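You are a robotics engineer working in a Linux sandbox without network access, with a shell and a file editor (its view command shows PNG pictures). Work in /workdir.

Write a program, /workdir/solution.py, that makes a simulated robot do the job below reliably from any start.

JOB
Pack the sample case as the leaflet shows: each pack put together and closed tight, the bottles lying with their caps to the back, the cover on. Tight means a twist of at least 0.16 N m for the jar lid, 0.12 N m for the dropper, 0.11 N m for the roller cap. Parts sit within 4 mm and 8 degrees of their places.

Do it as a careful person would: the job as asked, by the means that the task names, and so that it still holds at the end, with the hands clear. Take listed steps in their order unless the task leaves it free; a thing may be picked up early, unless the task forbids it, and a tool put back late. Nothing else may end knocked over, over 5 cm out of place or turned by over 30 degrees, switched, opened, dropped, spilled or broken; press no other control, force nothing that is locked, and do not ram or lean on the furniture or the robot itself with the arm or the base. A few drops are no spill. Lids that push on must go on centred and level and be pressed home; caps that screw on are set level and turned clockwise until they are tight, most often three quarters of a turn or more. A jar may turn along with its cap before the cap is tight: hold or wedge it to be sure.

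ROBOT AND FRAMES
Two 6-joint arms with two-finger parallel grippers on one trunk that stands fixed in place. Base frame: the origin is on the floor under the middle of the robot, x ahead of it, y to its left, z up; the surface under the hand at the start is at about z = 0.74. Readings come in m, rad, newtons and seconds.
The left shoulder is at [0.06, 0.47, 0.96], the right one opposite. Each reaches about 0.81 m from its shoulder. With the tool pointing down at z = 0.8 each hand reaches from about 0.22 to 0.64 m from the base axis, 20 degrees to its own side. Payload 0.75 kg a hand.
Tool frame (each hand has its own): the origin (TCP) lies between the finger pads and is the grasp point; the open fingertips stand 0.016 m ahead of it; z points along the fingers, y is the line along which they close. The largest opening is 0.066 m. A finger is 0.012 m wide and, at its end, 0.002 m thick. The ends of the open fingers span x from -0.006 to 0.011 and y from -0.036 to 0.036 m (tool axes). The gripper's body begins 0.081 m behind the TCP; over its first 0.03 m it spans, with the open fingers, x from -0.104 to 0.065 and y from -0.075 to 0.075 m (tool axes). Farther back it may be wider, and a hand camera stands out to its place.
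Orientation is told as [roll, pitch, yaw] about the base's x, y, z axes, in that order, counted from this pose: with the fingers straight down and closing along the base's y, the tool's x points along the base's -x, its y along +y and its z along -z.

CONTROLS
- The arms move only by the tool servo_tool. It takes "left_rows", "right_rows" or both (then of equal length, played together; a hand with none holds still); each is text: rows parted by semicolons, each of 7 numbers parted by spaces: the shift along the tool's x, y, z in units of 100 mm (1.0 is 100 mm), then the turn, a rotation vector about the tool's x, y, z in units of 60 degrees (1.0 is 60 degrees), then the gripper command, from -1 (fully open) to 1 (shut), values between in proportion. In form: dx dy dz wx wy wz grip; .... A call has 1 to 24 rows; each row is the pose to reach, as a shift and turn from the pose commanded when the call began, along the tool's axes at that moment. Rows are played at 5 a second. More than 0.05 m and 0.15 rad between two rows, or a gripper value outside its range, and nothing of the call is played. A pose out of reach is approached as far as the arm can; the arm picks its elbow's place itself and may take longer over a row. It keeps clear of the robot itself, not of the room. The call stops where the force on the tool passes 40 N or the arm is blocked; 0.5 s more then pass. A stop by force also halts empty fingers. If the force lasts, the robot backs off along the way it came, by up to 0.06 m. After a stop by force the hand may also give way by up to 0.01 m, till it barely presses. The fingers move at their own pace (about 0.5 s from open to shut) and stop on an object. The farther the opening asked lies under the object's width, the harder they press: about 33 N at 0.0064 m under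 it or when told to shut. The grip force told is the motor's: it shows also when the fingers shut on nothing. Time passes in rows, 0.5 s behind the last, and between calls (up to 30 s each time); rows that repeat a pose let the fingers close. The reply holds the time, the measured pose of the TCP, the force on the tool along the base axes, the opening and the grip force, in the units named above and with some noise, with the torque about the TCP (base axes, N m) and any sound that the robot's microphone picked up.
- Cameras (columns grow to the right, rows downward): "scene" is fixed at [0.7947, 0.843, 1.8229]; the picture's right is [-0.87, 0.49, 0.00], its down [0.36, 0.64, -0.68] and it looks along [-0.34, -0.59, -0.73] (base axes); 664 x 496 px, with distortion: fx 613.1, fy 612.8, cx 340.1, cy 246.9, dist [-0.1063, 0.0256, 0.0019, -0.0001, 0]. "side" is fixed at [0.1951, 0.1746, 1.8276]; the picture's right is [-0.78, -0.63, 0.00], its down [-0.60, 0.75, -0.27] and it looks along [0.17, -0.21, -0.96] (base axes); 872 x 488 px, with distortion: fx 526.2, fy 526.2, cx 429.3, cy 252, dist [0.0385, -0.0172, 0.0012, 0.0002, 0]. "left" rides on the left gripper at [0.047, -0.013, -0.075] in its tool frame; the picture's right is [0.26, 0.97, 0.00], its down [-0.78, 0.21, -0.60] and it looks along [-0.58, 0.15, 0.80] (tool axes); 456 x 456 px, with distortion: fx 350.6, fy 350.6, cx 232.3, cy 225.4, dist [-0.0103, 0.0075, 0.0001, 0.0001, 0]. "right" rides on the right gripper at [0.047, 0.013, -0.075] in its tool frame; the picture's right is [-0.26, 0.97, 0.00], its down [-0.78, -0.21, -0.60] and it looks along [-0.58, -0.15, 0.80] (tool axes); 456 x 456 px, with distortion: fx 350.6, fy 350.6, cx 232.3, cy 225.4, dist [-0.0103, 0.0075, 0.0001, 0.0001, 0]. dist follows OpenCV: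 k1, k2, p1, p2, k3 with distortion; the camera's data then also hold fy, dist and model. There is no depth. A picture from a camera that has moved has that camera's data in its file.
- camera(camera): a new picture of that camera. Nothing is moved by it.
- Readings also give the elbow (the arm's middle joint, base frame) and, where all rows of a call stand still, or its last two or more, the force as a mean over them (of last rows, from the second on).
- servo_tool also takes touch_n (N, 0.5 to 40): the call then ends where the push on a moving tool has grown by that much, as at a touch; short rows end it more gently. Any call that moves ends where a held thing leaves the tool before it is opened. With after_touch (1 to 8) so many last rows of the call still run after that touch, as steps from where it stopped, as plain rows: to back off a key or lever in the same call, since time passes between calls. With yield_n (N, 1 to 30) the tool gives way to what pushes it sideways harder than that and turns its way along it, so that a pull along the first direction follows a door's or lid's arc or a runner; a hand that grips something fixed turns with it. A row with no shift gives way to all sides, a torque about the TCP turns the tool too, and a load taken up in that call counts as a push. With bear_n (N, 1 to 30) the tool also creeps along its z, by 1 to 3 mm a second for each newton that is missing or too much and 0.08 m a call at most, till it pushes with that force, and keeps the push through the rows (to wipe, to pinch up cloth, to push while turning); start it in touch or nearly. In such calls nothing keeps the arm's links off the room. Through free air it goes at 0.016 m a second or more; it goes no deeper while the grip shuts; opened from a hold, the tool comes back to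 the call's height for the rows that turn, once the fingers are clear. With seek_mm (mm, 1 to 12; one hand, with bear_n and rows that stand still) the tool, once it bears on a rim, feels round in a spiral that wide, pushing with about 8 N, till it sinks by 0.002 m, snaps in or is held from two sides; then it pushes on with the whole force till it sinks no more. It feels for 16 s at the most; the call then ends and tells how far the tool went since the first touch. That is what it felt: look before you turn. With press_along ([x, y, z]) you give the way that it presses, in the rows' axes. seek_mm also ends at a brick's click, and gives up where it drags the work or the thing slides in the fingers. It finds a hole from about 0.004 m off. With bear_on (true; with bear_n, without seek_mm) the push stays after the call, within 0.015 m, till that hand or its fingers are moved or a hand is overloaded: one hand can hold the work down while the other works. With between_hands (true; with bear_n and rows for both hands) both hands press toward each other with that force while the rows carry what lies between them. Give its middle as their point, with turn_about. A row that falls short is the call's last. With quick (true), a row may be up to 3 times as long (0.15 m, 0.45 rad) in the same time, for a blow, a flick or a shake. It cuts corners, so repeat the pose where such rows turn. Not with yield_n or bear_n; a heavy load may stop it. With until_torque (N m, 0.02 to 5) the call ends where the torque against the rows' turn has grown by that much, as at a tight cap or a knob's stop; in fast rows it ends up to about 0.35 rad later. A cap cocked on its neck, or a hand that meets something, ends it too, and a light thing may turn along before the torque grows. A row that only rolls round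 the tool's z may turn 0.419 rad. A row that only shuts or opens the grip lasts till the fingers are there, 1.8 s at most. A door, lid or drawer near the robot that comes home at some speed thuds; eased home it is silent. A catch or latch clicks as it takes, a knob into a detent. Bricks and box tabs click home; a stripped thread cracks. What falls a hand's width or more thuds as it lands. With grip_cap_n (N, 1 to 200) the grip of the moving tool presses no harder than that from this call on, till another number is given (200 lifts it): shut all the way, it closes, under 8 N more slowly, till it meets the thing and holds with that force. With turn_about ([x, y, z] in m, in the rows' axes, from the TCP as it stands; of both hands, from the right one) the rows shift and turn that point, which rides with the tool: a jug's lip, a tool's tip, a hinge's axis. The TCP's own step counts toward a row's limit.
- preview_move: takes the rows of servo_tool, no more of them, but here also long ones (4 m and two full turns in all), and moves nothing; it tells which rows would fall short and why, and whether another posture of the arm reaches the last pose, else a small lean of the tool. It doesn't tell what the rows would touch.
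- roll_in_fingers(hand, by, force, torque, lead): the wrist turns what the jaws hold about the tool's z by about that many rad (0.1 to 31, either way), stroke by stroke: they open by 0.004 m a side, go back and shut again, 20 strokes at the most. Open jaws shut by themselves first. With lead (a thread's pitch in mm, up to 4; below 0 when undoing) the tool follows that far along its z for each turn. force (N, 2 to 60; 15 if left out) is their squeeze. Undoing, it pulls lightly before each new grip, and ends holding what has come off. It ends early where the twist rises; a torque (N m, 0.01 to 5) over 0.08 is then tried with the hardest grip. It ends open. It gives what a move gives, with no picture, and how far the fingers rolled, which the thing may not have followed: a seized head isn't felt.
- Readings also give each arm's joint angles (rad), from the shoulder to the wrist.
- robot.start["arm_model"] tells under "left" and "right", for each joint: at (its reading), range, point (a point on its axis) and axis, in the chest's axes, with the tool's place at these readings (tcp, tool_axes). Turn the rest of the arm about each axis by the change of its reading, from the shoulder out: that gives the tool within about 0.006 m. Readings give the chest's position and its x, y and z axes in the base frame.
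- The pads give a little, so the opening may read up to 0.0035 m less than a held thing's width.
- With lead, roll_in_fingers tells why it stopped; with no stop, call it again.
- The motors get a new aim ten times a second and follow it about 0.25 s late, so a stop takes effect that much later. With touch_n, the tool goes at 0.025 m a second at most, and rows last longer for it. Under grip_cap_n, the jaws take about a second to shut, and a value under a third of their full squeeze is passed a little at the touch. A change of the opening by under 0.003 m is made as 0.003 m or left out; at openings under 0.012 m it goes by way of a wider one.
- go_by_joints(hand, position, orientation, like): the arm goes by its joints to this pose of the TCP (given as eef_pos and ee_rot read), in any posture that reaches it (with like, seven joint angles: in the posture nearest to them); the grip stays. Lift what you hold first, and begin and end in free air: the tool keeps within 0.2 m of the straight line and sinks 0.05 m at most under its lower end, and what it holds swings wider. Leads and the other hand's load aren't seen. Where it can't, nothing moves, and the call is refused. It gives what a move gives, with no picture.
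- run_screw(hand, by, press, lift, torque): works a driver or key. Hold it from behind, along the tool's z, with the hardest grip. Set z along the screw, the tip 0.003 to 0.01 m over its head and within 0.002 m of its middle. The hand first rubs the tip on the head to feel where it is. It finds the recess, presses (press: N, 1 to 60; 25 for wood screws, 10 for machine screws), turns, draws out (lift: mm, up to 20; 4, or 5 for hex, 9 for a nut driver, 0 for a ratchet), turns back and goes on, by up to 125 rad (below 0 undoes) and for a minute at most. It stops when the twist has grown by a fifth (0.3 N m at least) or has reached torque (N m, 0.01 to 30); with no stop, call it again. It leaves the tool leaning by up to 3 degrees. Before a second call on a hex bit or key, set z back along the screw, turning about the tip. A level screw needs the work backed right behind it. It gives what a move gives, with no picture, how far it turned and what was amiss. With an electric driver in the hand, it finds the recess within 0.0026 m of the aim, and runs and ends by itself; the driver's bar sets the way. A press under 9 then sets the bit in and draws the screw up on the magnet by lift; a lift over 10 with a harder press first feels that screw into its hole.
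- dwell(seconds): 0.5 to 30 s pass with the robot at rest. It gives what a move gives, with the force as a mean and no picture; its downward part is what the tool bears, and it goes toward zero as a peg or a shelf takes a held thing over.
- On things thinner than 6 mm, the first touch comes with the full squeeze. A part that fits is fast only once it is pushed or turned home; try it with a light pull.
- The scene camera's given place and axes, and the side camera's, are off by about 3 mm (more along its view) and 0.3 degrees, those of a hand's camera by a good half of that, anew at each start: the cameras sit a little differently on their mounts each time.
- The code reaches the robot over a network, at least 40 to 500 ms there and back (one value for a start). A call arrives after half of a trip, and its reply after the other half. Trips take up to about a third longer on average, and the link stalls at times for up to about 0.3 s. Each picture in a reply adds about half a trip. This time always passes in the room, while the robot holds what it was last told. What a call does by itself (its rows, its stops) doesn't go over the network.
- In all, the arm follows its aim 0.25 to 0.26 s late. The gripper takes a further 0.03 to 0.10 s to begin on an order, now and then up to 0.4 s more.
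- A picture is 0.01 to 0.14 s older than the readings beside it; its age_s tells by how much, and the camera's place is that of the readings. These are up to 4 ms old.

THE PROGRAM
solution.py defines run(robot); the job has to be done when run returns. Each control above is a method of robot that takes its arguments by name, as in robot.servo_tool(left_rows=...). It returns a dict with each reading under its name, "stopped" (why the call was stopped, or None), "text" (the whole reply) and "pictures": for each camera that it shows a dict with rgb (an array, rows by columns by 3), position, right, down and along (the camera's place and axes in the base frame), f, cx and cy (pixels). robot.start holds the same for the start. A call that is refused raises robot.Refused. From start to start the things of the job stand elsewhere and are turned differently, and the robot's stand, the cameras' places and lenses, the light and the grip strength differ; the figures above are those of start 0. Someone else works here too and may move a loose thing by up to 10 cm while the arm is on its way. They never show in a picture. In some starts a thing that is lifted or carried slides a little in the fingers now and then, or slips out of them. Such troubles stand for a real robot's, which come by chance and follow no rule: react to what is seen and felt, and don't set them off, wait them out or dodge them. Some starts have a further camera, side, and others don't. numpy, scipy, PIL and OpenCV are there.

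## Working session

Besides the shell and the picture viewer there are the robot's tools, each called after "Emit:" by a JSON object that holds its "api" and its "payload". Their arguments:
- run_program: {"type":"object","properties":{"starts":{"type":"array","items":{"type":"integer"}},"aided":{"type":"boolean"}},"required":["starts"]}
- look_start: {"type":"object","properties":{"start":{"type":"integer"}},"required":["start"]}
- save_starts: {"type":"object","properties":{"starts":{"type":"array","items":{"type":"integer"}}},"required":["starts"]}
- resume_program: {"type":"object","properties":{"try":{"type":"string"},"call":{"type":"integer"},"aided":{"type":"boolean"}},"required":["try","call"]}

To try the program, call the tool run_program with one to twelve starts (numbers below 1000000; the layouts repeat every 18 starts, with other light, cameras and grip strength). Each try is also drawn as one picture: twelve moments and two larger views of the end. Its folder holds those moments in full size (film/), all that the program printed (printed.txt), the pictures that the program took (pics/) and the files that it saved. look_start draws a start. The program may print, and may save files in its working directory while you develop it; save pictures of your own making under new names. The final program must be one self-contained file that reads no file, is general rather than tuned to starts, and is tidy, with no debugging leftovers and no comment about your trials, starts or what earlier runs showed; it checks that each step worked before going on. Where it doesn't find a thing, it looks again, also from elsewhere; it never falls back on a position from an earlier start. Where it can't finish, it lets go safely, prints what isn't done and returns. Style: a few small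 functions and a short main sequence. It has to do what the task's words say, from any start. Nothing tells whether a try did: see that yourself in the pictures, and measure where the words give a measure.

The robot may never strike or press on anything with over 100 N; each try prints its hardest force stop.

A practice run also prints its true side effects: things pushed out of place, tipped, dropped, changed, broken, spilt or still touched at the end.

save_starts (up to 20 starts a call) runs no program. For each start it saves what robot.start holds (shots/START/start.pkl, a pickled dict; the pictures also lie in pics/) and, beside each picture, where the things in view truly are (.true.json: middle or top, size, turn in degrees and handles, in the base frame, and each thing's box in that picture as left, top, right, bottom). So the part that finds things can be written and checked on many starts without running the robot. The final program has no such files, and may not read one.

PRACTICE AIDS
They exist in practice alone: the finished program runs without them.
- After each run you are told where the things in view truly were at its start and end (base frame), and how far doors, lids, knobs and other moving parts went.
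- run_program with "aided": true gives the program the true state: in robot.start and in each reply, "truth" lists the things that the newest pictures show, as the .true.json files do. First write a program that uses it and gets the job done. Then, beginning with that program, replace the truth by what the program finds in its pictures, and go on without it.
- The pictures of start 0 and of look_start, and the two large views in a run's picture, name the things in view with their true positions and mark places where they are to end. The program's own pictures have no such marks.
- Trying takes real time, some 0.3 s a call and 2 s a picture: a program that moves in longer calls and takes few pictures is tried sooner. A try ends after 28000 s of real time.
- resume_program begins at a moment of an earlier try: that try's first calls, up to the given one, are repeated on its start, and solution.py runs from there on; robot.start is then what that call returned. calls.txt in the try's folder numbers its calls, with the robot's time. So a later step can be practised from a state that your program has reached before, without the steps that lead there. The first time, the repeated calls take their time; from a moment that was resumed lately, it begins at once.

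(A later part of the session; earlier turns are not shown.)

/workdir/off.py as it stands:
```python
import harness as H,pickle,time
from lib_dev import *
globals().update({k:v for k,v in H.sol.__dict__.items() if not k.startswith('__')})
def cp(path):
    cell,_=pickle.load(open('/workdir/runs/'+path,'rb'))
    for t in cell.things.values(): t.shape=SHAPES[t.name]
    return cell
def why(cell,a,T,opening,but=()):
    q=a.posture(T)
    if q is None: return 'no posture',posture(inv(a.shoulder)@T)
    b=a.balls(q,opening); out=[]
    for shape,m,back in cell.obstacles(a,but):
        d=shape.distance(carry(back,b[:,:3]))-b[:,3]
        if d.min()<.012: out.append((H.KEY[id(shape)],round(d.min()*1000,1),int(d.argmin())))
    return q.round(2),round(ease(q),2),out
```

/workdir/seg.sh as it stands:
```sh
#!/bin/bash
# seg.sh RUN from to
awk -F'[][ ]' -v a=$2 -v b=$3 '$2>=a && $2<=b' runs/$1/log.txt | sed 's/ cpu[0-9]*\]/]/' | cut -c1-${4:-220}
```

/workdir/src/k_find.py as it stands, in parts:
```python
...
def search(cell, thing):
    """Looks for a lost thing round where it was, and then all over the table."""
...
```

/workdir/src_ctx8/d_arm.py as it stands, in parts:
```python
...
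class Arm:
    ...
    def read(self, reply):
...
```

Emit:
{"api": "run_program", "payload": {"starts": [2,3,4,5,6,7,8,10], "aided": true}}

```text
start 2: the program ran to its end; ended at 2201 s after 1317 calls; force stops 0; side effects: none; picture: runs/042_start2/film.png
truly, at the start (base frame, m): cream jar middle [0.343, 0.441, 0.766], turned 61.0 degrees; inner cup middle [0.306, 0.34, 0.764], turned 89.0 degrees; jar liner middle [0.314, 0.247, 0.754], turned -156.0 degrees; dropper bottle middle [0.31, 0.111, 0.788], turned -94.0 degrees; roller bottle middle [0.547, -0.301, 0.781], turned 158.0 degrees; perfume bottle middle [0.313, -0.29, 0.791], turned 10.0 degrees; powder compact middle [0.354, -0.376, 0.759], turned -154.0 degrees; case cover middle [0.507, 0.31, 0.787], turned -90.0 degrees; jar lid middle [0.345, 0.034, 0.758], turned 88.0 degrees; dropper middle [0.537, -0.18, 0.809], turned -90.0 degrees; roller insert middle [0.563, -0.35, 0.757], turned 24.0 degrees; roller cap middle [0.56, -0.262, 0.76], turned 128.0 degrees; perfume cap middle [0.442, -0.31, 0.763], turned 61.0 degrees; kitting board middle [0.452, 0.02, 0.745], turned -90.0 degrees; dropper hanger middle [0.537, -0.18, 0.782], turned -90.0 degrees; sample case middle [0.497, 0.02, 0.763], turned -90.0 degrees
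truly, at the end (base frame, m): cream jar middle [0.53, 0.103, 0.778], turned -25.0 degrees; inner cup middle [0.531, 0.103, 0.781], turned -15.0 degrees; dropper bottle middle [0.482, 0.038, 0.778], turned -91.0 degrees; roller bottle middle [0.489, -0.009, 0.777], turned 90.0 degrees; perfume bottle middle [0.494, -0.063, 0.776], turned -90.0 degrees; powder compact middle [0.458, 0.104, 0.776], turned -90.0 degrees; case cover middle [0.497, 0.019, 0.793], turned 90.0 degrees; jar lid middle [0.53, 0.103, 0.793], turned 53.0 degrees; dropper middle [0.501, 0.037, 0.778], turned 89.0 degrees; roller insert middle [0.522, -0.009, 0.777], turned 90.0 degrees; roller cap middle [0.523, -0.009, 0.777], turned 90.0 degrees; perfume cap middle [0.527, -0.063, 0.776], turned 90.0 degrees; dropper hanger middle [0.537, -0.18, 0.782], turned -90.0 degrees

start 3: the program ran to its end; ended at 1058 s after 530 calls; force stops 0; side effects: none; picture: runs/042_start3/film.png
truly, at the start (base frame, m): cream jar middle [0.373, 0.456, 0.766], turned 72.0 degrees; inner cup middle [0.316, 0.32, 0.764], turned -117.0 degrees; jar liner middle [0.362, 0.242, 0.754], turned -90.0 degrees; dropper bottle middle [0.396, -0.22, 0.788], turned -113.0 degrees; roller bottle middle [0.549, -0.358, 0.781], turned 69.0 degrees; perfume bottle middle [0.329, -0.065, 0.791], turned 6.0 degrees; powder compact middle [0.379, -0.341, 0.759], turned 10.0 degrees; case cover middle [0.56, 0.394, 0.787], turned 74.0 degrees; jar lid middle [0.342, 0.109, 0.758], turned -85.0 degrees; dropper middle [0.537, -0.18, 0.809], turned -90.0 degrees; roller insert middle [0.358, 0.013, 0.757], turned -37.0 degrees; roller cap middle [0.335, -0.21, 0.76], turned -115.0 degrees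; perfume cap middle [0.452, -0.385, 0.763], turned -23.0 degrees; dropper hanger middle [0.537, -0.18, 0.782], turned -90.0 degrees; kitting board middle [0.452, 0.02, 0.745], turned -90.0 degrees; sample case middle [0.497, 0.02, 0.763], turned -90.0 degrees
truly, at the end (base frame, m): cream jar middle [0.373, 0.456, 0.766], turned 72.0 degrees; inner cup middle [0.316, 0.32, 0.764], turned -117.0 degrees; jar liner middle [0.362, 0.242, 0.754], turned -90.0 degrees; dropper bottle middle [0.396, -0.22, 0.788], turned -113.0 degrees; roller bottle middle [0.549, -0.358, 0.781], turned 69.0 degrees; perfume bottle middle [0.329, -0.065, 0.791], turned 6.0 degrees; powder compact middle [0.379, -0.341, 0.759], turned 10.0 degrees; case cover middle [0.56, 0.394, 0.787], turned 74.0 degrees; jar lid middle [0.342, 0.109, 0.758], turned -85.0 degrees; dropper middle [0.537, -0.18, 0.809], turned -90.0 degrees; roller insert middle [0.358, 0.013, 0.757], turned -37.0 degrees; roller cap middle [0.335, -0.21, 0.76], turned -115.0 degrees; perfume cap middle [0.452, -0.385, 0.763], turned -23.0 degrees; dropper hanger middle [0.537, -0.18, 0.782], turned -90.0 degrees
Stopped: the jar is not where it was. Not done: put_in (jar), put_in (cup), put_in (liner), put_in (lid), screw_tight (lid), put_in (dropper), screw_tight (dropper), put_in (dropper bottle), put_in (insert), press_home (insert), put_in (roller cap), screw_tight (roller cap), put_in (roller bottle), put_in (perfume cap), press_home (perfume cap), put_in (perfume bottle), put_in (compact), put_in (cover)

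start 4: the program ran to its end; ended at 2441 s after 1220 calls; force stops 0; side effects: none; picture: runs/042_start4/film.png
truly, at the start (base frame, m): cream jar middle [0.388, 0.393, 0.766], turned 148.0 degrees; inner cup middle [0.362, 0.12, 0.764], turned 73.0 degrees; jar liner middle [0.441, 0.465, 0.752], turned 93.0 degrees; dropper bottle middle [0.35, -0.093, 0.788], turned -27.0 degrees; roller bottle middle [0.509, -0.187, 0.781], turned 54.0 degrees; perfume bottle middle [0.369, -0.264, 0.791], turned 145.0 degrees; powder compact middle [0.49, -0.327, 0.759], turned 110.0 degrees; case cover middle [0.557, 0.31, 0.787], turned -90.0 degrees; jar lid middle [0.409, 0.009, 0.758], turned 23.0 degrees; dropper middle [0.587, -0.18, 0.809], turned -90.0 degrees; roller insert middle [0.549, -0.389, 0.757], turned -165.0 degrees; roller cap middle [0.362, -0.348, 0.76], turned 46.0 degrees; perfume cap middle [0.45, -0.225, 0.763], turned -45.0 degrees; dropper hanger middle [0.587, -0.18, 0.782], turned -90.0 degrees; kitting board middle [0.502, 0.02, 0.745], turned -90.0 degrees; sample case middle [0.547, 0.02, 0.763], turned -90.0 degrees
truly, at the end (base frame, m): cream jar middle [0.579, 0.105, 0.778], turned 82.0 degrees; inner cup middle [0.579, 0.105, 0.781], turned -71.0 degrees; jar liner middle [0.579, 0.105, 0.793], turned 96.0 degrees; dropper bottle middle [0.532, 0.038, 0.779], turned 89.0 degrees; roller bottle middle [0.537, -0.008, 0.777], turned -90.0 degrees; perfume bottle middle [0.544, -0.063, 0.776], turned 91.0 degrees; powder compact middle [0.507, 0.104, 0.776], turned 90.0 degrees; case cover middle [0.546, 0.02, 0.793], turned -89.0 degrees; jar lid middle [0.579, 0.105, 0.793], turned 62.0 degrees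; dropper middle [0.551, 0.038, 0.779], turned -91.0 degrees; roller insert middle [0.571, -0.008, 0.777], turned -90.0 degrees; roller cap middle [0.572, -0.008, 0.777], turned 91.0 degrees; perfume cap middle [0.576, -0.062, 0.776], turned -89.0 degrees

start 5: the program ran to its end; ended at 2094 s after 1290 calls; force stops 0; side effects: none; picture: runs/042_start5/film.png
truly, at the start (base frame, m): cream jar middle [0.368, 0.344, 0.766], turned -170.0 degrees; inner cup middle [0.428, 0.255, 0.764], turned -171.0 degrees; jar liner middle [0.367, 0.133, 0.754], turned 52.0 degrees; dropper bottle middle [0.386, -0.468, 0.788], turned -90.0 degrees; roller bottle middle [0.644, -0.332, 0.781], turned -39.0 degrees; perfume bottle middle [0.577, -0.344, 0.791], turned 136.0 degrees; powder compact middle [0.367, -0.3, 0.759], turned 37.0 degrees; case cover middle [0.557, 0.26, 0.787], turned -90.0 degrees; jar lid middle [0.413, 0.042, 0.758], turned 53.0 degrees; dropper middle [0.587, -0.23, 0.809], turned -90.0 degrees; roller insert middle [0.412, -0.147, 0.757], turned -70.0 degrees; roller cap middle [0.593, -0.427, 0.76], turned 80.0 degrees; perfume cap middle [0.378, -0.22, 0.763], turned -114.0 degrees; kitting board middle [0.502, -0.03, 0.745], turned -90.0 degrees; sample case middle [0.547, -0.03, 0.763], turned -90.0 degrees; dropper hanger middle [0.587, -0.23, 0.782], turned -90.0 degrees
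truly, at the end (base frame, m): cream jar middle [0.577, 0.053, 0.778], turned 105.0 degrees; inner cup middle [0.577, 0.054, 0.781], turned 157.0 degrees; jar liner middle [0.577, 0.054, 0.793], turned -11.0 degrees; dropper bottle middle [0.53, -0.013, 0.779], turned -89.0 degrees; roller bottle middle [0.536, -0.059, 0.777], turned -89.0 degrees; perfume bottle middle [0.548, -0.114, 0.781], turned 91.0 degrees; powder compact middle [0.507, 0.051, 0.776], turned -179.0 degrees; case cover middle [0.545, -0.031, 0.793], turned -89.0 degrees; jar lid middle [0.577, 0.053, 0.793], turned -18.0 degrees; dropper middle [0.549, -0.012, 0.779], turned -89.0 degrees; roller insert middle [0.57, -0.059, 0.777], turned -90.0 degrees; roller cap middle [0.571, -0.059, 0.777], turned 88.0 degrees; perfume cap middle [0.58, -0.114, 0.786], turned 108.0 degrees

start 6: the program ran to its end; ended at 2647 s after 1413 calls; force stops 0; side effects: none; picture: runs/042_start6/film.png
truly, at the start (base frame, m): cream jar middle [0.379, 0.449, 0.766], turned 50.0 degrees; inner cup middle [0.409, 0.349, 0.764], turned 12.0 degrees; jar liner middle [0.366, 0.238, 0.754], turned -62.0 degrees; dropper bottle middle [0.474, -0.387, 0.788], turned 159.0 degrees; roller bottle middle [0.579, -0.236, 0.781], turned -135.0 degrees; perfume bottle middle [0.516, -0.331, 0.791], turned -42.0 degrees; powder compact middle [0.386, 0.115, 0.759], turned 152.0 degrees; case cover middle [0.557, 0.31, 0.787], turned -90.0 degrees; jar lid middle [0.417, 0.021, 0.758], turned 177.0 degrees; dropper middle [0.587, -0.18, 0.809], turned -90.0 degrees; roller insert middle [0.354, -0.275, 0.757], turned -130.0 degrees; roller cap middle [0.391, -0.12, 0.76], turned -24.0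 degrees; perfume cap middle [0.549, -0.408, 0.763], turned 95.0 degrees; kitting board middle [0.502, 0.02, 0.745], turned -90.0 degrees; sample case middle [0.547, 0.02, 0.763], turned -90.0 degrees; dropper hanger middle [0.587, -0.18, 0.782], turned -90.0 degrees
truly, at the end (base frame, m): cream jar middle [0.578, 0.105, 0.778], turned -178.0 degrees; inner cup middle [0.578, 0.105, 0.781], turned 134.0 degrees; jar liner middle [0.578, 0.105, 0.793], turned 64.0 degrees; dropper bottle middle [0.532, 0.037, 0.779], turned 91.0 degrees; roller bottle middle [0.538, -0.008, 0.777], turned 91.0 degrees; perfume bottle middle [0.546, -0.063, 0.776], turned -89.0 degrees; powder compact middle [0.507, 0.103, 0.776], turned 92.0 degrees; case cover middle [0.546, 0.019, 0.793], turned -89.0 degrees; jar lid middle [0.578, 0.105, 0.793], turned -151.0 degrees; dropper middle [0.552, 0.037, 0.779], turned -89.0 degrees; roller insert middle [0.571, -0.008, 0.777], turned 91.0 degrees; roller cap middle [0.572, -0.008, 0.777], turned -89.0 degrees; perfume cap middle [0.579, -0.062, 0.776], turned 91.0 degrees

start 7: the program ran to its end; ended at 2576 s after 1618 calls; force stops 0; side effects: none; picture: runs/042_start7/film.png
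truly, at the start (base frame, m): cream jar middle [0.363, 0.4, 0.766], turned 170.0 degrees; inner cup middle [0.37, 0.288, 0.764], turned -104.0 degrees; jar liner middle [0.319, 0.042, 0.754], turned -170.0 degrees; dropper bottle middle [0.343, -0.531, 0.756], turned -177.0 degrees; roller bottle middle [0.519, -0.382, 0.781], turned -131.0 degrees; perfume bottle middle [0.5, -0.451, 0.791], turned 108.0 degrees; powder compact middle [0.396, -0.352, 0.759], turned 47.0 degrees; case cover middle [0.507, 0.26, 0.787], turned -90.0 degrees; jar lid middle [0.363, -0.108, 0.758], turned -10.0 degrees; dropper middle [0.537, -0.23, 0.809], turned -90.0 degrees; roller insert middle [0.429, -0.199, 0.757], turned -128.0 degrees; roller cap middle [0.406, -0.428, 0.76], turned 96.0 degrees; perfume cap middle [0.462, -0.349, 0.763], turned -74.0 degrees; kitting board middle [0.452, -0.03, 0.745], turned -90.0 degrees; sample case middle [0.497, -0.03, 0.763], turned -90.0 degrees; dropper hanger middle [0.537, -0.23, 0.782], turned -90.0 degrees
truly, at the end (base frame, m): cream jar middle [0.526, 0.051, 0.778], turned 159.0 degrees; inner cup middle [0.527, 0.052, 0.781], turned -108.0 degrees; dropper bottle middle [0.478, -0.015, 0.779], turned 90.0 degrees; roller bottle middle [0.484, -0.061, 0.777], turned 90.0 degrees; perfume bottle middle [0.491, -0.115, 0.776], turned 90.0 degrees; powder compact middle [0.455, 0.051, 0.776], turned 0.0 degrees; case cover middle [0.492, -0.031, 0.793], turned -90.0 degrees; jar lid middle [0.526, 0.051, 0.793], turned 27.0 degrees; dropper middle [0.497, -0.015, 0.779], turned 90.0 degrees; roller insert middle [0.517, -0.061, 0.777], turned -89.0 degrees; roller cap middle [0.518, -0.061, 0.777], turned 91.0 degrees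; perfume cap middle [0.523, -0.115, 0.776], turned -90.0 degrees; dropper hanger middle [0.537, -0.23, 0.782], turned -90.0 degrees

start 8: the program ran to its end; ended at 2355 s after 1471 calls; force stops 0; side effects: none; picture: runs/042_start8/film.png
truly, at the start (base frame, m): cream jar middle [0.348, 0.396, 0.766], turned 55.0 degrees; inner cup middle [0.344, 0.299, 0.764], turned 87.0 degrees; jar liner middle [0.362, 0.192, 0.754], turned -90.0 degrees; dropper bottle middle [0.377, -0.347, 0.788], turned -91.0 degrees; roller bottle middle [0.421, -0.355, 0.781], turned -147.0 degrees; perfume bottle middle [0.56, -0.368, 0.791], turned -138.0 degrees; powder compact middle [0.361, -0.034, 0.759], turned -109.0 degrees; case cover middle [0.486, 0.295, 0.787], turned -87.0 degrees; jar lid middle [0.328, -0.117, 0.758], turned -40.0 degrees; dropper middle [0.537, -0.23, 0.809], turned -90.0 degrees; roller insert middle [0.379, -0.458, 0.757], turned 92.0 degrees; roller cap middle [0.549, -0.428, 0.76], turned 54.0 degrees; perfume cap middle [0.331, -0.384, 0.763], turned 105.0 degrees; kitting board middle [0.452, -0.03, 0.745], turned -90.0 degrees; dropper hanger middle [0.537, -0.23, 0.782], turned -90.0 degrees; sample case middle [0.497, -0.03, 0.763], turned -90.0 degrees
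truly, at the end (base frame, m): cream jar middle [0.529, 0.052, 0.778], turned -18.0 degrees; inner cup middle [0.529, 0.052, 0.781], turned 8.0 degrees; jar liner middle [0.529, 0.052, 0.793], turned -133.0 degrees; dropper bottle middle [0.484, -0.016, 0.779], turned 91.0 degrees; roller bottle middle [0.489, -0.062, 0.777], turned 91.0 degrees; perfume bottle middle [0.497, -0.116, 0.776], turned -89.0 degrees; powder compact middle [0.457, 0.05, 0.776], turned -179.0 degrees; case cover middle [0.496, -0.034, 0.793], turned -89.0 degrees; jar lid middle [0.529, 0.052, 0.793], turned -22.0 degrees; dropper middle [0.503, -0.016, 0.779], turned 91.0 degrees; roller insert middle [0.523, -0.061, 0.777], turned 90.0 degrees; roller cap middle [0.524, -0.061, 0.777], turned -90.0 degrees; perfume cap middle [0.529, -0.116, 0.776], turned 91.0 degrees; dropper hanger middle [0.537, -0.23, 0.782], turned -90.0 degrees

start 10: the program ran to its end; ended at 2045 s after 1244 calls; force stops 0; side effects: none; picture: runs/042_start10/film.png
truly, at the start (base frame, m): cream jar middle [0.383, 0.384, 0.766], turned 155.0 degrees; inner cup middle [0.412, 0.272, 0.764], turned -90.0 degrees; jar liner middle [0.398, 0.16, 0.754], turned -24.0 degrees; dropper bottle middle [0.454, -0.524, 0.756], turned -179.0 degrees; roller bottle middle [0.597, -0.293, 0.781], turned 3.0 degrees; perfume bottle middle [0.397, -0.14, 0.791], turned -151.0 degrees; powder compact middle [0.391, -0.059, 0.759], turned -41.0 degrees; case cover middle [0.557, 0.26, 0.787], turned -90.0 degrees; jar lid middle [0.385, 0.076, 0.758], turned -32.0 degrees; dropper middle [0.587, -0.23, 0.809], turned -90.0 degrees; roller insert middle [0.386, -0.457, 0.757], turned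 -79.0 degrees; roller cap middle [0.469, -0.348, 0.76], turned 123.0 degrees; perfume cap middle [0.553, -0.499, 0.751], turned -179.0 degrees; dropper hanger middle [0.587, -0.23, 0.782], turned -90.0 degrees; kitting board middle [0.502, -0.03, 0.745], turned -90.0 degrees; sample case middle [0.547, -0.03, 0.763], turned -90.0 degrees
truly, at the end (base frame, m): cream jar middle [0.578, 0.052, 0.778], turned -57.0 degrees; inner cup middle [0.579, 0.053, 0.781], turned -85.0 degrees; jar liner middle [0.579, 0.053, 0.793], turned -54.0 degrees; dropper bottle middle [0.532, -0.015, 0.779], turned 91.0 degrees; roller bottle middle [0.538, -0.062, 0.777], turned 91.0 degrees; perfume bottle middle [0.546, -0.116, 0.776], turned 92.0 degrees; powder compact middle [0.506, 0.05, 0.776], turned 1.0 degrees; case cover middle [0.546, -0.032, 0.793], turned -89.0 degrees; jar lid middle [0.578, 0.052, 0.793], turned 33.0 degrees; dropper middle [0.551, -0.015, 0.779], turned -89.0 degrees; roller insert middle [0.572, -0.062, 0.777], turned -89.0 degrees; roller cap middle [0.572, -0.062, 0.777], turned 91.0 degrees; perfume cap middle [0.579, -0.115, 0.776], turned 92.0 degrees
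```

```bash
cd /workdir
cat > dig.py <<'EOF'
"""dev: digest of runs: python3 dig.py 042 [-l]"""
import sys,glob,re
for d in sorted(glob.glob(f'/workdir/runs/{sys.argv[1]}*_start*'),key=lambda d:(d.split('_start')[0],int(d.split('start')[1]))):
    L=open(d+'/log.txt').read().splitlines(); out=[]; low=[]
    for l in L:
        m=re.match(r'\[(\d+) \S+ \S+\] +(.*)',l)
        if not m: continue
        c,t=m.groups()
        if t.startswith(('TROUBLE','CRASH','REFUSED','GAVE','seated?')) or 'FLIP' in t: out.append(f'{c}:{t[:130].replace("TROUBLE ","").replace("the ","")}')
        elif t.startswith('said') and not re.search(r"\['heard: (snap|click)[^']*'\] *$",t): out.append(f'{c}:{t[5:120]}')
        elif t.startswith('=='): low.append('|'+t[3:].replace('put_in_','').replace('_bottle','B').replace('screw_tight_','S').replace('press_home_','P')[:9])
        elif t.startswith('lowered'): low.append(f"{float(t.split('over ')[1]):.0f}")
    print('##',d.split('/')[-1],L[-1][:70]); print('  ','; '.join(out)[:1500])
    if '-l' in sys.argv: print('  ',' '.join(low))
EOF
python3 dig.py 042 -l
```

```text
## 042_start2 [1317 2200s cpu402] END left: []
   244:ends roller cap [[0.78, 0.11], [0.74, 0.01]] FLIP; 306:cup is not where it was; 876:found no way to set roller cap down
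   |surveyed |jar 2 |cup |cup 6 |liner 5 |lid 10 10 5 |Slid |jar 2 |dropper 4 14 14 5 |Sdropper |dropperB 11 |insert 4 |Pinsert 5 |roller_ca 5 |roller_ca 3 |Sroller_c |rollerB 1 1 6 |perfume_c 1 |Pperfume_ 4 |perfumeB 4 1 -1 7 |compact 3 2 |cover 0
## 042_start3 [530 1058s cpu209] END left: [('put_in', 'jar'), ('put_in', 'cup'), ('
   245:jar is not where it was; 299:missed jar; 351:jar is not where it was; 393:jar is not where it was; 435:jar is not where it was; 482:jar is not where it was; 525:jar is not where it was
   |surveyed |jar |jar |jar |jar |jar |jar |jar
## 042_start4 [1220 2441s cpu184] END left: []
   
   |surveyed |jar 12 3 |cup 8 |liner 6 |lid 2 |Slid |jar 1 |dropper 5 |Sdropper |dropperB 9 |insert 0 7 1 |Pinsert 4 |roller_ca 2 |Sroller_c |rollerB 2 -0 5 |perfume_c 1 |Pperfume_ 3 |perfumeB 3 -1 -0 6 |compact 3 1 |cover 1
## 042_start5 [1290 2094s cpu188] END left: []
   802:roller cap is not where it was; 834:ends roller cap [[0.73, 0.11], [0.52, 0.0]] FLIP; 1128:case is not where it was
   |surveyed |jar 4 |cup 8 |liner 7 |lid 10 3 |Slid |jar 3 |dropper 5 |Sdropper |dropperB 6 |insert 1 3 |Pinsert 4 |roller_ca |roller_ca 2 |Sroller_c |rollerB 0 0 4 |perfume_c 1 |Pperfume_ 3 |perfumeB 3 |perfumeB 2 1 4 |compact 3 3 |cover 2
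## 042_start6 [1413 2647s cpu213] END left: []
   254:jar is not where it was; 308:jar is not where it was; 359:jar is not where it was; 401:jar is not where it was; 910:insert is not where it was
   |surveyed |jar |jar |jar |jar |jar 2 |cup 8 |liner 5 |lid 3 |Slid |jar 3 |dropper 15 6 |Sdropper |dropperB 9 |insert |insert 4 |Pinsert 4 |roller_ca 9 3 |Sroller_c |rollerB -0 -0 5 |perfume_c 1 |Pperfume_ 3 |perfumeB 4 0 -1 5 |compact 8 3 |cover 0
## 042_start7 [1618 2576s cpu253] END left: []
   265:jar is not where it was; 611:dropper bottle is not where it was; 718:dropper does not seem to be in its seat; 729:seated? dropper 0.793 6.183; 894:cannot find dropper; 905:dropper bottle is not where it was; 934:seated? dropper 7.04 2.85; 1271:servo_tool ["left hand out of reach, approached as far as the arm can: row 10 (row 10: the arm would meet the robot; 1272:servo_tool ["left hand out of reach, approached as far as the arm can: row 3 (row 3: the arm can't take that pose f; 1273:servo_tool ['left hand out of reach, approached as far as the arm can: row 4 (row 4: joint 5 at its end (1 is at th; 1274:servo_tool ['left hand out of reach, approached as far as the arm can: row 3 (row 3: joint 5 at its end (1 is at th; 1274:left arm was stopped: stopped in row 3 (left hand): arm was blocked; commanded pose is now measured one; 1299:roller bottle does not seem to be in its seat; 1309:seated? roller bottle 3.188 8.645
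   |surveyed |jar |jar 2 |cup 7 |liner 6 |lid 2 |Slid |jar 1 |dropper 2 |dropper 4 6 |Sdropper |dropperB 6 |insert 3 |Pinsert 4 |roller_ca 9 18 2 |Sroller_c |rollerB |rollerB 1 1 4 |rollerB 2 3 3 |perfume_c 2 |Pperfume_ 4 |perfumeB 4 -1 -2 6 |compact 6 |cover -0
## 042_start8 [1471 2355s cpu195] END left: []
   244:ends roller cap [[0.75, 0.13], [0.3, 0.02]] FLIP; 359:liner is not where it was; 656:dropper does not seem to be in its seat; 666:dropper bottle is not where it was; 814:seated? dropper 4.85 4.749; 1338:hanger is not where it was
   |surveyed |jar 14 20 20 3 |cup 7 |liner |liner 6 |lid 2 |Slid |jar 2 |dropper 14 14 14 14 5 |Sdropper |dropperB 3 |insert 4 |Pinsert 5 |roller_ca 17 16 1 |Sroller_c |rollerB 1 1 3 |perfume_c 1 |Pperfume_ 3 |perfumeB 3 -1 -1 4 |compact |compact 4 |cover 1
## 042_start10 [1244 2044s cpu178] END left: []
   261:ends perfume cap [[0.43, 0.94], [0.62, 0.15]] FLIP
   |surveyed |jar 2 |cup 7 |liner 5 |lid 2 |Slid |jar 2 |dropper 1 2 5 |Sdropper |dropperB 6 |insert 10 10 4 |Pinsert 4 |roller_ca 2 |Sroller_c |rollerB 2 0 5 |perfume_c 1 |Pperfume_ 4 |perfumeB 3 1 -1 5 |compact 3 |cover -1
```

```bash
cd /workdir; ls; wc -l src/*.py; cat dig.py; cat seg.sh
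```

```text
__pycache__
bench.py
bheld.py
cal005.pkl
casefits.pkl
collect1.py
crops.py
data.py
devrob.py
devvis.py
dig.py
dims.py
dry.py
dry.txt
ed.py
exp.py
exp_cap.py
exp_jar.py
expbase.py
fitkin.py
fitpack.py
harness.py
kin.py
last.sh
lib_dev.py
lk.py
looks.py
off.py
p1.py
pics
plot.py
rect.py
runs
seg.sh
sfm.py
sh.py
shots
solution.py
src
src_ctx7
src_ctx8
start0
t1.py
t10.py
t11.py
t12.py
t13.py
t14.py
t15.py
t16.py
t17.py
t18.py
t19.py
t2.py
t20.py
t21.py
t22.py
t23.py
t24.py
t25.py
t26.py
t27.py
t28.py
t29.py
t3.py
t30.py
t31.py
t32.py
t33.py
t4.py
t5.py
t6.py
t7.py
t8.py
t9.py
view
   154 src/a_geom.py
    77 src/b_kin.py
   138 src/c_vision.py
   172 src/d_arm.py
    88 src/e_things.py
   164 src/f_cell.py
   124 src/g_calib.py
   110 src/h_measure.py
   320 src/i_skills.py
   299 src/j_joints.py
   330 src/k_find.py
   177 src/l_job.py
  2153 total
"""dev: digest of runs: python3 dig.py 042 [-l]"""
import sys,glob,re
for d in sorted(glob.glob(f'/workdir/runs/{sys.argv[1]}*_start*'),key=lambda d:(d.split('_start')[0],int(d.split('start')[1]))):
    L=open(d+'/log.txt').read().splitlines(); out=[]; low=[]
    for l in L:
        m=re.match(r'\[(\d+) \S+ \S+\] +(.*)',l)
        if not m: continue
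        c,t=m.groups()
        if t.startswith(('TROUBLE','CRASH','REFUSED','GAVE','seated?')) or 'FLIP' in t: out.append(f'{c}:{t[:130].replace("TROUBLE ","").replace("the ","")}')
        elif t.startswith('said') and not re.search(r"\['heard: (snap|click)[^']*'\] *$",t): out.append(f'{c}:{t[5:120]}')
        elif t.startswith('=='): low.append('|'+t[3:].replace('put_in_','').replace('_bottle','B').replace('screw_tight_','S').replace('press_home_','P')[:9])
        elif t.startswith('lowered'): low.append(f"{float(t.split('over ')[1]):.0f}")
    print('##',d.split('/')[-1],L[-1][:70]); print('  ','; '.join(out)[:1500])
    if '-l' in sys.argv: print('  ',' '.join(low))
#!/bin/bash
# seg.sh RUN from to
awk -F'[][ ]' -v a=$2 -v b=$3 '$2>=a && $2<=b' runs/$1/log.txt | sed 's/ cpu[0-9]*\]/]/' | cut -c1-${4:-220}
```

```bash
cd /workdir; cat src/a_geom.py src/b_kin.py
```

```text
"""Packs the sample case as its leaflet shows, with two arms and their hand cameras.

Everything is found by fitting the edges of known shapes to pictures. The arms and their cameras are
first calibrated on the case; each grasp, joint and placement is then measured again at close range.
"""
import itertools
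from collections import Counter, namedtuple
from contextlib import contextmanager, suppress
from functools import lru_cache

import cv2
import numpy as np
from scipy.optimize import least_squares
from scipy.spatial import ConvexHull
from scipy.spatial.distance import cdist
from scipy.spatial.transform import Rotation

MM, DEG = 0.001, np.pi / 180
X, Y, Z = np.eye(3)
norm, inv = np.linalg.norm, np.linalg.inv


class Trouble(Exception):
    """A step did not work; it may be tried again."""


# ---------------------------------------------------------------- poses (4 x 4 matrices)

def screw(step):
    """The pose that shifts by step[:3] and turns by the rotation vector step[3:]."""
    pose = np.eye(4)
    pose[:3, :3] = cv2.Rodrigues(np.array(step[3:], float))[0]
    pose[:3, 3] = step[:3]
    return pose


def unscrew(pose):
    return np.r_[pose[:3, 3], Rotation.from_matrix(pose[:3, :3]).as_rotvec()]


def small_step(a, b):
    """The step from pose a to the nearby pose b, in a's axes."""
    m = a[:3, :3].T @ b[:3, :3]
    return np.r_[(b[:3, 3] - a[:3, 3]) @ a[:3, :3], np.array([m[2, 1] - m[1, 2], m[0, 2] - m[2, 0], m[1, 0] - m[0, 1]]) / 2]


def shift(by):
    pose = np.eye(4)
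    pose[:3, 3] = by
    return pose


def turn(by):
    return screw([0, 0, 0, *by])


def frame(origin, z, y):
    """The pose at origin with this z axis and its y axis as near to y as may be."""
    pose = shift(origin)
    pose[:3, 2] = unit(z)
    pose[:3, 0] = unit(np.cross(y, z))
    pose[:3, 1] = np.cross(pose[:3, 2], pose[:3, 0])
    return pose


def carry(pose, points):
    return np.asarray(points) @ pose[:3, :3].T + pose[:3, 3]


def unit(vector):
    return np.asarray(vector) / (norm(vector, axis=-1, keepdims=True) + 1e-12)


def angle(a, b):
    return np.arccos(np.clip(unit(a) @ unit(b), -1, 1))


def heading(azimuth):
    return np.array([np.cos(azimuth), np.sin(azimuth), 0.0])


def between(a, b, share):
    return a @ screw(unscrew(inv(a) @ b) * share)


# ---------------------------------------------------------------- shapes (sizes given in mm)

def ring(radius, z, x=0, y=0, count=48):
    return np.array([radius * heading(a) + [x, y, z] for a in np.arange(count) * 2 * np.pi / count])


def rectangle(length, width, z, x=0, y=0):
    return np.array([[x + i * length / 2, y + j * width / 2, z] for i, j in ((1, 1), (-1, 1), (-1, -1), (1, -1))])


def lathe(*profile):
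    return np.vstack([ring(radius, z) for radius, z in profile])


def block(length, width, foot, top, x=0, y=0):
    return np.vstack([rectangle(length, width, z, x, y) for z in (foot, top)])


def hull_edges(hull):
    """Each edge of a convex hull as (start, end, normal of one face, normal of the other)."""
    normals = hull.equations[:, :3]
    return [(*hull.points[np.delete(corners, k)], normals[i], normals[j])
            for i, corners in enumerate(hull.simplices) for k, j in enumerate(hull.neighbors[i])
            if j > i and normals[i] @ normals[j] < 0.9999]


class Shape:
    """Convex pieces plus outlines drawn on them, with points along every edge that a camera may see."""

    def __init__(self, *pieces, marks=(), step=2.0, clear=False, cut=-np.inf):
        hulls = [ConvexHull(np.asarray(piece) * MM) for piece in pieces]
        self.planes = [np.unique(hull.equations.round(7), axis=0) for hull in hulls]
        self.corners = np.vstack([hull.points[hull.vertices] for hull in hulls])
        self.middle = (self.corners.min(0) + self.corners.max(0)) / 2
        self.radius = norm(self.corners - self.middle, axis=1).max()
        self.pieces, self.clear = pieces, clear
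        self.round = self.distance(carry(turn(Z * 0.3), self.corners)).max() < 0.3 * MM
        edges = [edge for hull in hulls for edge in hull_edges(hull)]
        edges += [(a * MM, b * MM, Z, -Z) for mark in marks for a, b in zip(mark, np.roll(mark, 1, 0))]
        samples = []
        for a, b, one, other in edges:
            count = max(1, round(norm(b - a) / (step * MM)))
            samples += [(a + (b - a) * (k + 0.5) / count, b - a, one, other) for k in range(count)]
        samples = np.array([row for row in samples if row[0][2] > cut * MM])
        self.points, self.tangents, self.faces = samples[:, 0], unit(samples[:, 1]), samples[:, 2:]
        self.sharp = (self.faces[:, 0] * self.faces[:, 1]).sum(1) < 0.45
        self.skin = self.points[np.unique((self.points / (self.radius / 4)).round(), axis=0, return_index=True)[1]]

    def distance(self, points):
        """About how far the points lie outside the shape (below zero inside)."""
        return np.min([(points @ p[:, :3].T + p[:, 3]).max(-1) for p in self.planes], axis=0)

    def hides(self, points, eye, margin):
        """Which points cannot be seen from eye, with the shape grown by margin."""
        hidden = np.zeros(len(points), bool)
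        for planes in self.planes:
            start = points @ planes[:, :3].T + planes[:, 3] - margin
            rate = (eye - points) @ planes[:, :3].T + 1e-12
            cross = -start / rate
            enter = np.where(rate < 0, cross, 0).max(1, initial=0)
            hidden |= enter < np.where(rate > 0, cross, 1).min(1, initial=1)
        return hidden

    def outline(self, eye, creases=True):
        """Points and tangents of the silhouettes and creases that show from eye."""
        front = np.einsum('nkj,nj->nk', self.faces, eye - self.points) > 0
        shown = np.flatnonzero((front[:, 0] != front[:, 1]) | (creases & self.sharp & front[:, 0]))
        shown = shown if self.clear else shown[~self.hides(self.points[shown], eye, -0.2 * MM)]
        return self.points[shown], self.tangents[shown]


# ---------------------------------------------------------------- the arms' geometry

UPPER_ARM, FOREARM, HAND = np.array([0.05955, 0, 0.3]), 0.3, 0.2
LOWEST = np.array([-1.9, -1.815, -1.2, -3.054, 0.15, -3.054])
HIGHEST = np.array([1.9, 1.222, 1.536, 3.054, 2.199, 3.054])
TO_ELBOW, TO_WRIST, TO_TOOL = shift(UPPER_ARM), shift(X * FOREARM), frame(X * HAND, X, Y)
DOWN = frame([0, 0, 0], -Z, Y)


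def links(q):
    """The poses of upper arm, forearm and tool, seen from the shoulder."""
    upper = turn(Z * q[0]) @ turn(Y * q[1])
    fore = upper @ TO_ELBOW @ turn(Y * q[2])
    return upper, fore, fore @ TO_WRIST @ turn(X * q[3]) @ turn(Y * q[4]) @ turn(X * q[5]) @ TO_TOOL


def posture(pose):
    """The joint angles, wrist bent forward, that put the tool there, seen from the shoulder; None if it is too far."""
    wrist = pose[:3, 3] - pose[:3, 2] * HAND
    far, upper = norm(wrist), norm(UPPER_ARM)
    if not 0.1 < far < upper + FOREARM:
        return None
    rise = np.arcsin(wrist[2] / far)
    waist = np.arctan2(wrist[1], wrist[0])
    shoulder = angle(UPPER_ARM, X) - rise - np.arccos((upper ** 2 + far ** 2 - FOREARM ** 2) / (2 * upper * far))
    slope = np.arccos((FOREARM ** 2 + far ** 2 - upper ** 2) / (2 * FOREARM * far)) - rise
    m = (turn(Z * waist) @ turn(Y * slope))[:3, :3].T @ pose[:3, :3] @ TO_TOOL[:3, :3].T
    return np.array([waist, shoulder, slope - shoulder, np.arctan2(m[1, 0], -m[2, 0]),
                     np.arccos(np.clip(m[0, 0], -1, 1)), np.arctan2(m[0, 1], m[0, 2])])


def jacobian(q):
    """The step of the tool, in its own axes, for a turn of each joint."""
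    tool = links(q)[2]
    return np.array([small_step(tool, links(q + 1e-5 * joint)[2]) for joint in np.eye(6)]).T / 1e-5


def sag_and_slack(q):
    """How far each soft joint hangs off its command, and how far its friction lets it trail to either side."""
    upper, fore, tool = links(q)
    outward = heading(q[0])
    load = (9.05 * fore[:3, 3] + 12.5 * carry(fore, X * FOREARM) + 0.7 * tool[:3, 2]) @ outward
    sag = [0, 3.18 * load, 6 * fore[:3, 0] @ outward, 0, 0, 0]
    return np.array(sag) / 1000, np.array([2.2, 10 + 1.1 * load, 4.5, 2.5, 3, 3]) / 1000


def finger(side, back):
    """The corners (mm) of a shut finger, from its tip back to the sections given as (z, x from, x to, y from, y to)."""
    sections = [(16.4, -1.6, 8.4, 0.2, 2.0), (-39, -21.1, 19.5, 5.4, 25.8), *back]
    return np.array([(x, side * y, z) for z, x0, x1, y0, y1 in sections for x in (x0, x1) for y in (y0, y1)])


def finger_balls():
    """Balls (x, y, z, radius) that fill the shut finger on the side of +y."""
    rows = []
    for z, count in ((15.5, 4), (12, 4), (8, 4), (3, 3), (-4, 3), (-13, 3), (-25, 2), (-41, 2), (-62, 3)):
        x0, x1, y0, y1 = (np.interp(-z, (-16.4, 39, 62), ends) for ends in
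                          ((-1.6, -21, -32), (8.4, 19.5, 32), (0.2, 5.4, 6), (2, 26, 28)))
        radius = (y1 - y0) / 2
        rows += [(x, y0 + radius, z, radius) for x in np.linspace(x0 + radius, x1 - radius, count)]
    return np.array(rows) * MM


PADS = np.array([3, 0, 10]) * MM
FINGER_TIPS = [Shape(finger(side, []), step=1.5, cut=-30) for side in (1, -1)]
FINGERS = [Shape(finger(side, []), finger(side, [(-52, -28, 31, 5.5, 28), (-76, -32, 30, 6, 28)])[4:], step=9)
           for side in (1, -1)]
PALM = Shape(block(60, 154, -114, -76), block(84, 84, -230, -114), block(80, 46, -150, -90, x=-76), step=30)
FINGER_BALLS = finger_balls()
PALM_BALLS = np.array([(x, y, -96, 21) for x in (-12, 12) for y in (-60, -36, -12, 12, 36, 60)]
                      + [(53, y, -82, 15) for y in (-13, 13)] + [(-86, y, -118, 29) for y in (-5, 5)]
                      + [(-45, 0, -122, 20), (0, 0, -130, 36), (0, 0, -165, 45), (0, 0, -200, 45)]) * MM
FOREARM_BALLS = np.array([(0, 0, 0, 95)] + [(x, 0, 0, 45) for x in np.arange(50, 300, 50)]) * MM
CAMERA = {side: frame([0.0474, -0.0126 * side, -0.0758 + 0.0006 * side], [-0.5767, 0.1531 * side, 0.8025],
                      [-0.7756, 0.2059 * side, -0.5967]) for side in (1, -1)}
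```

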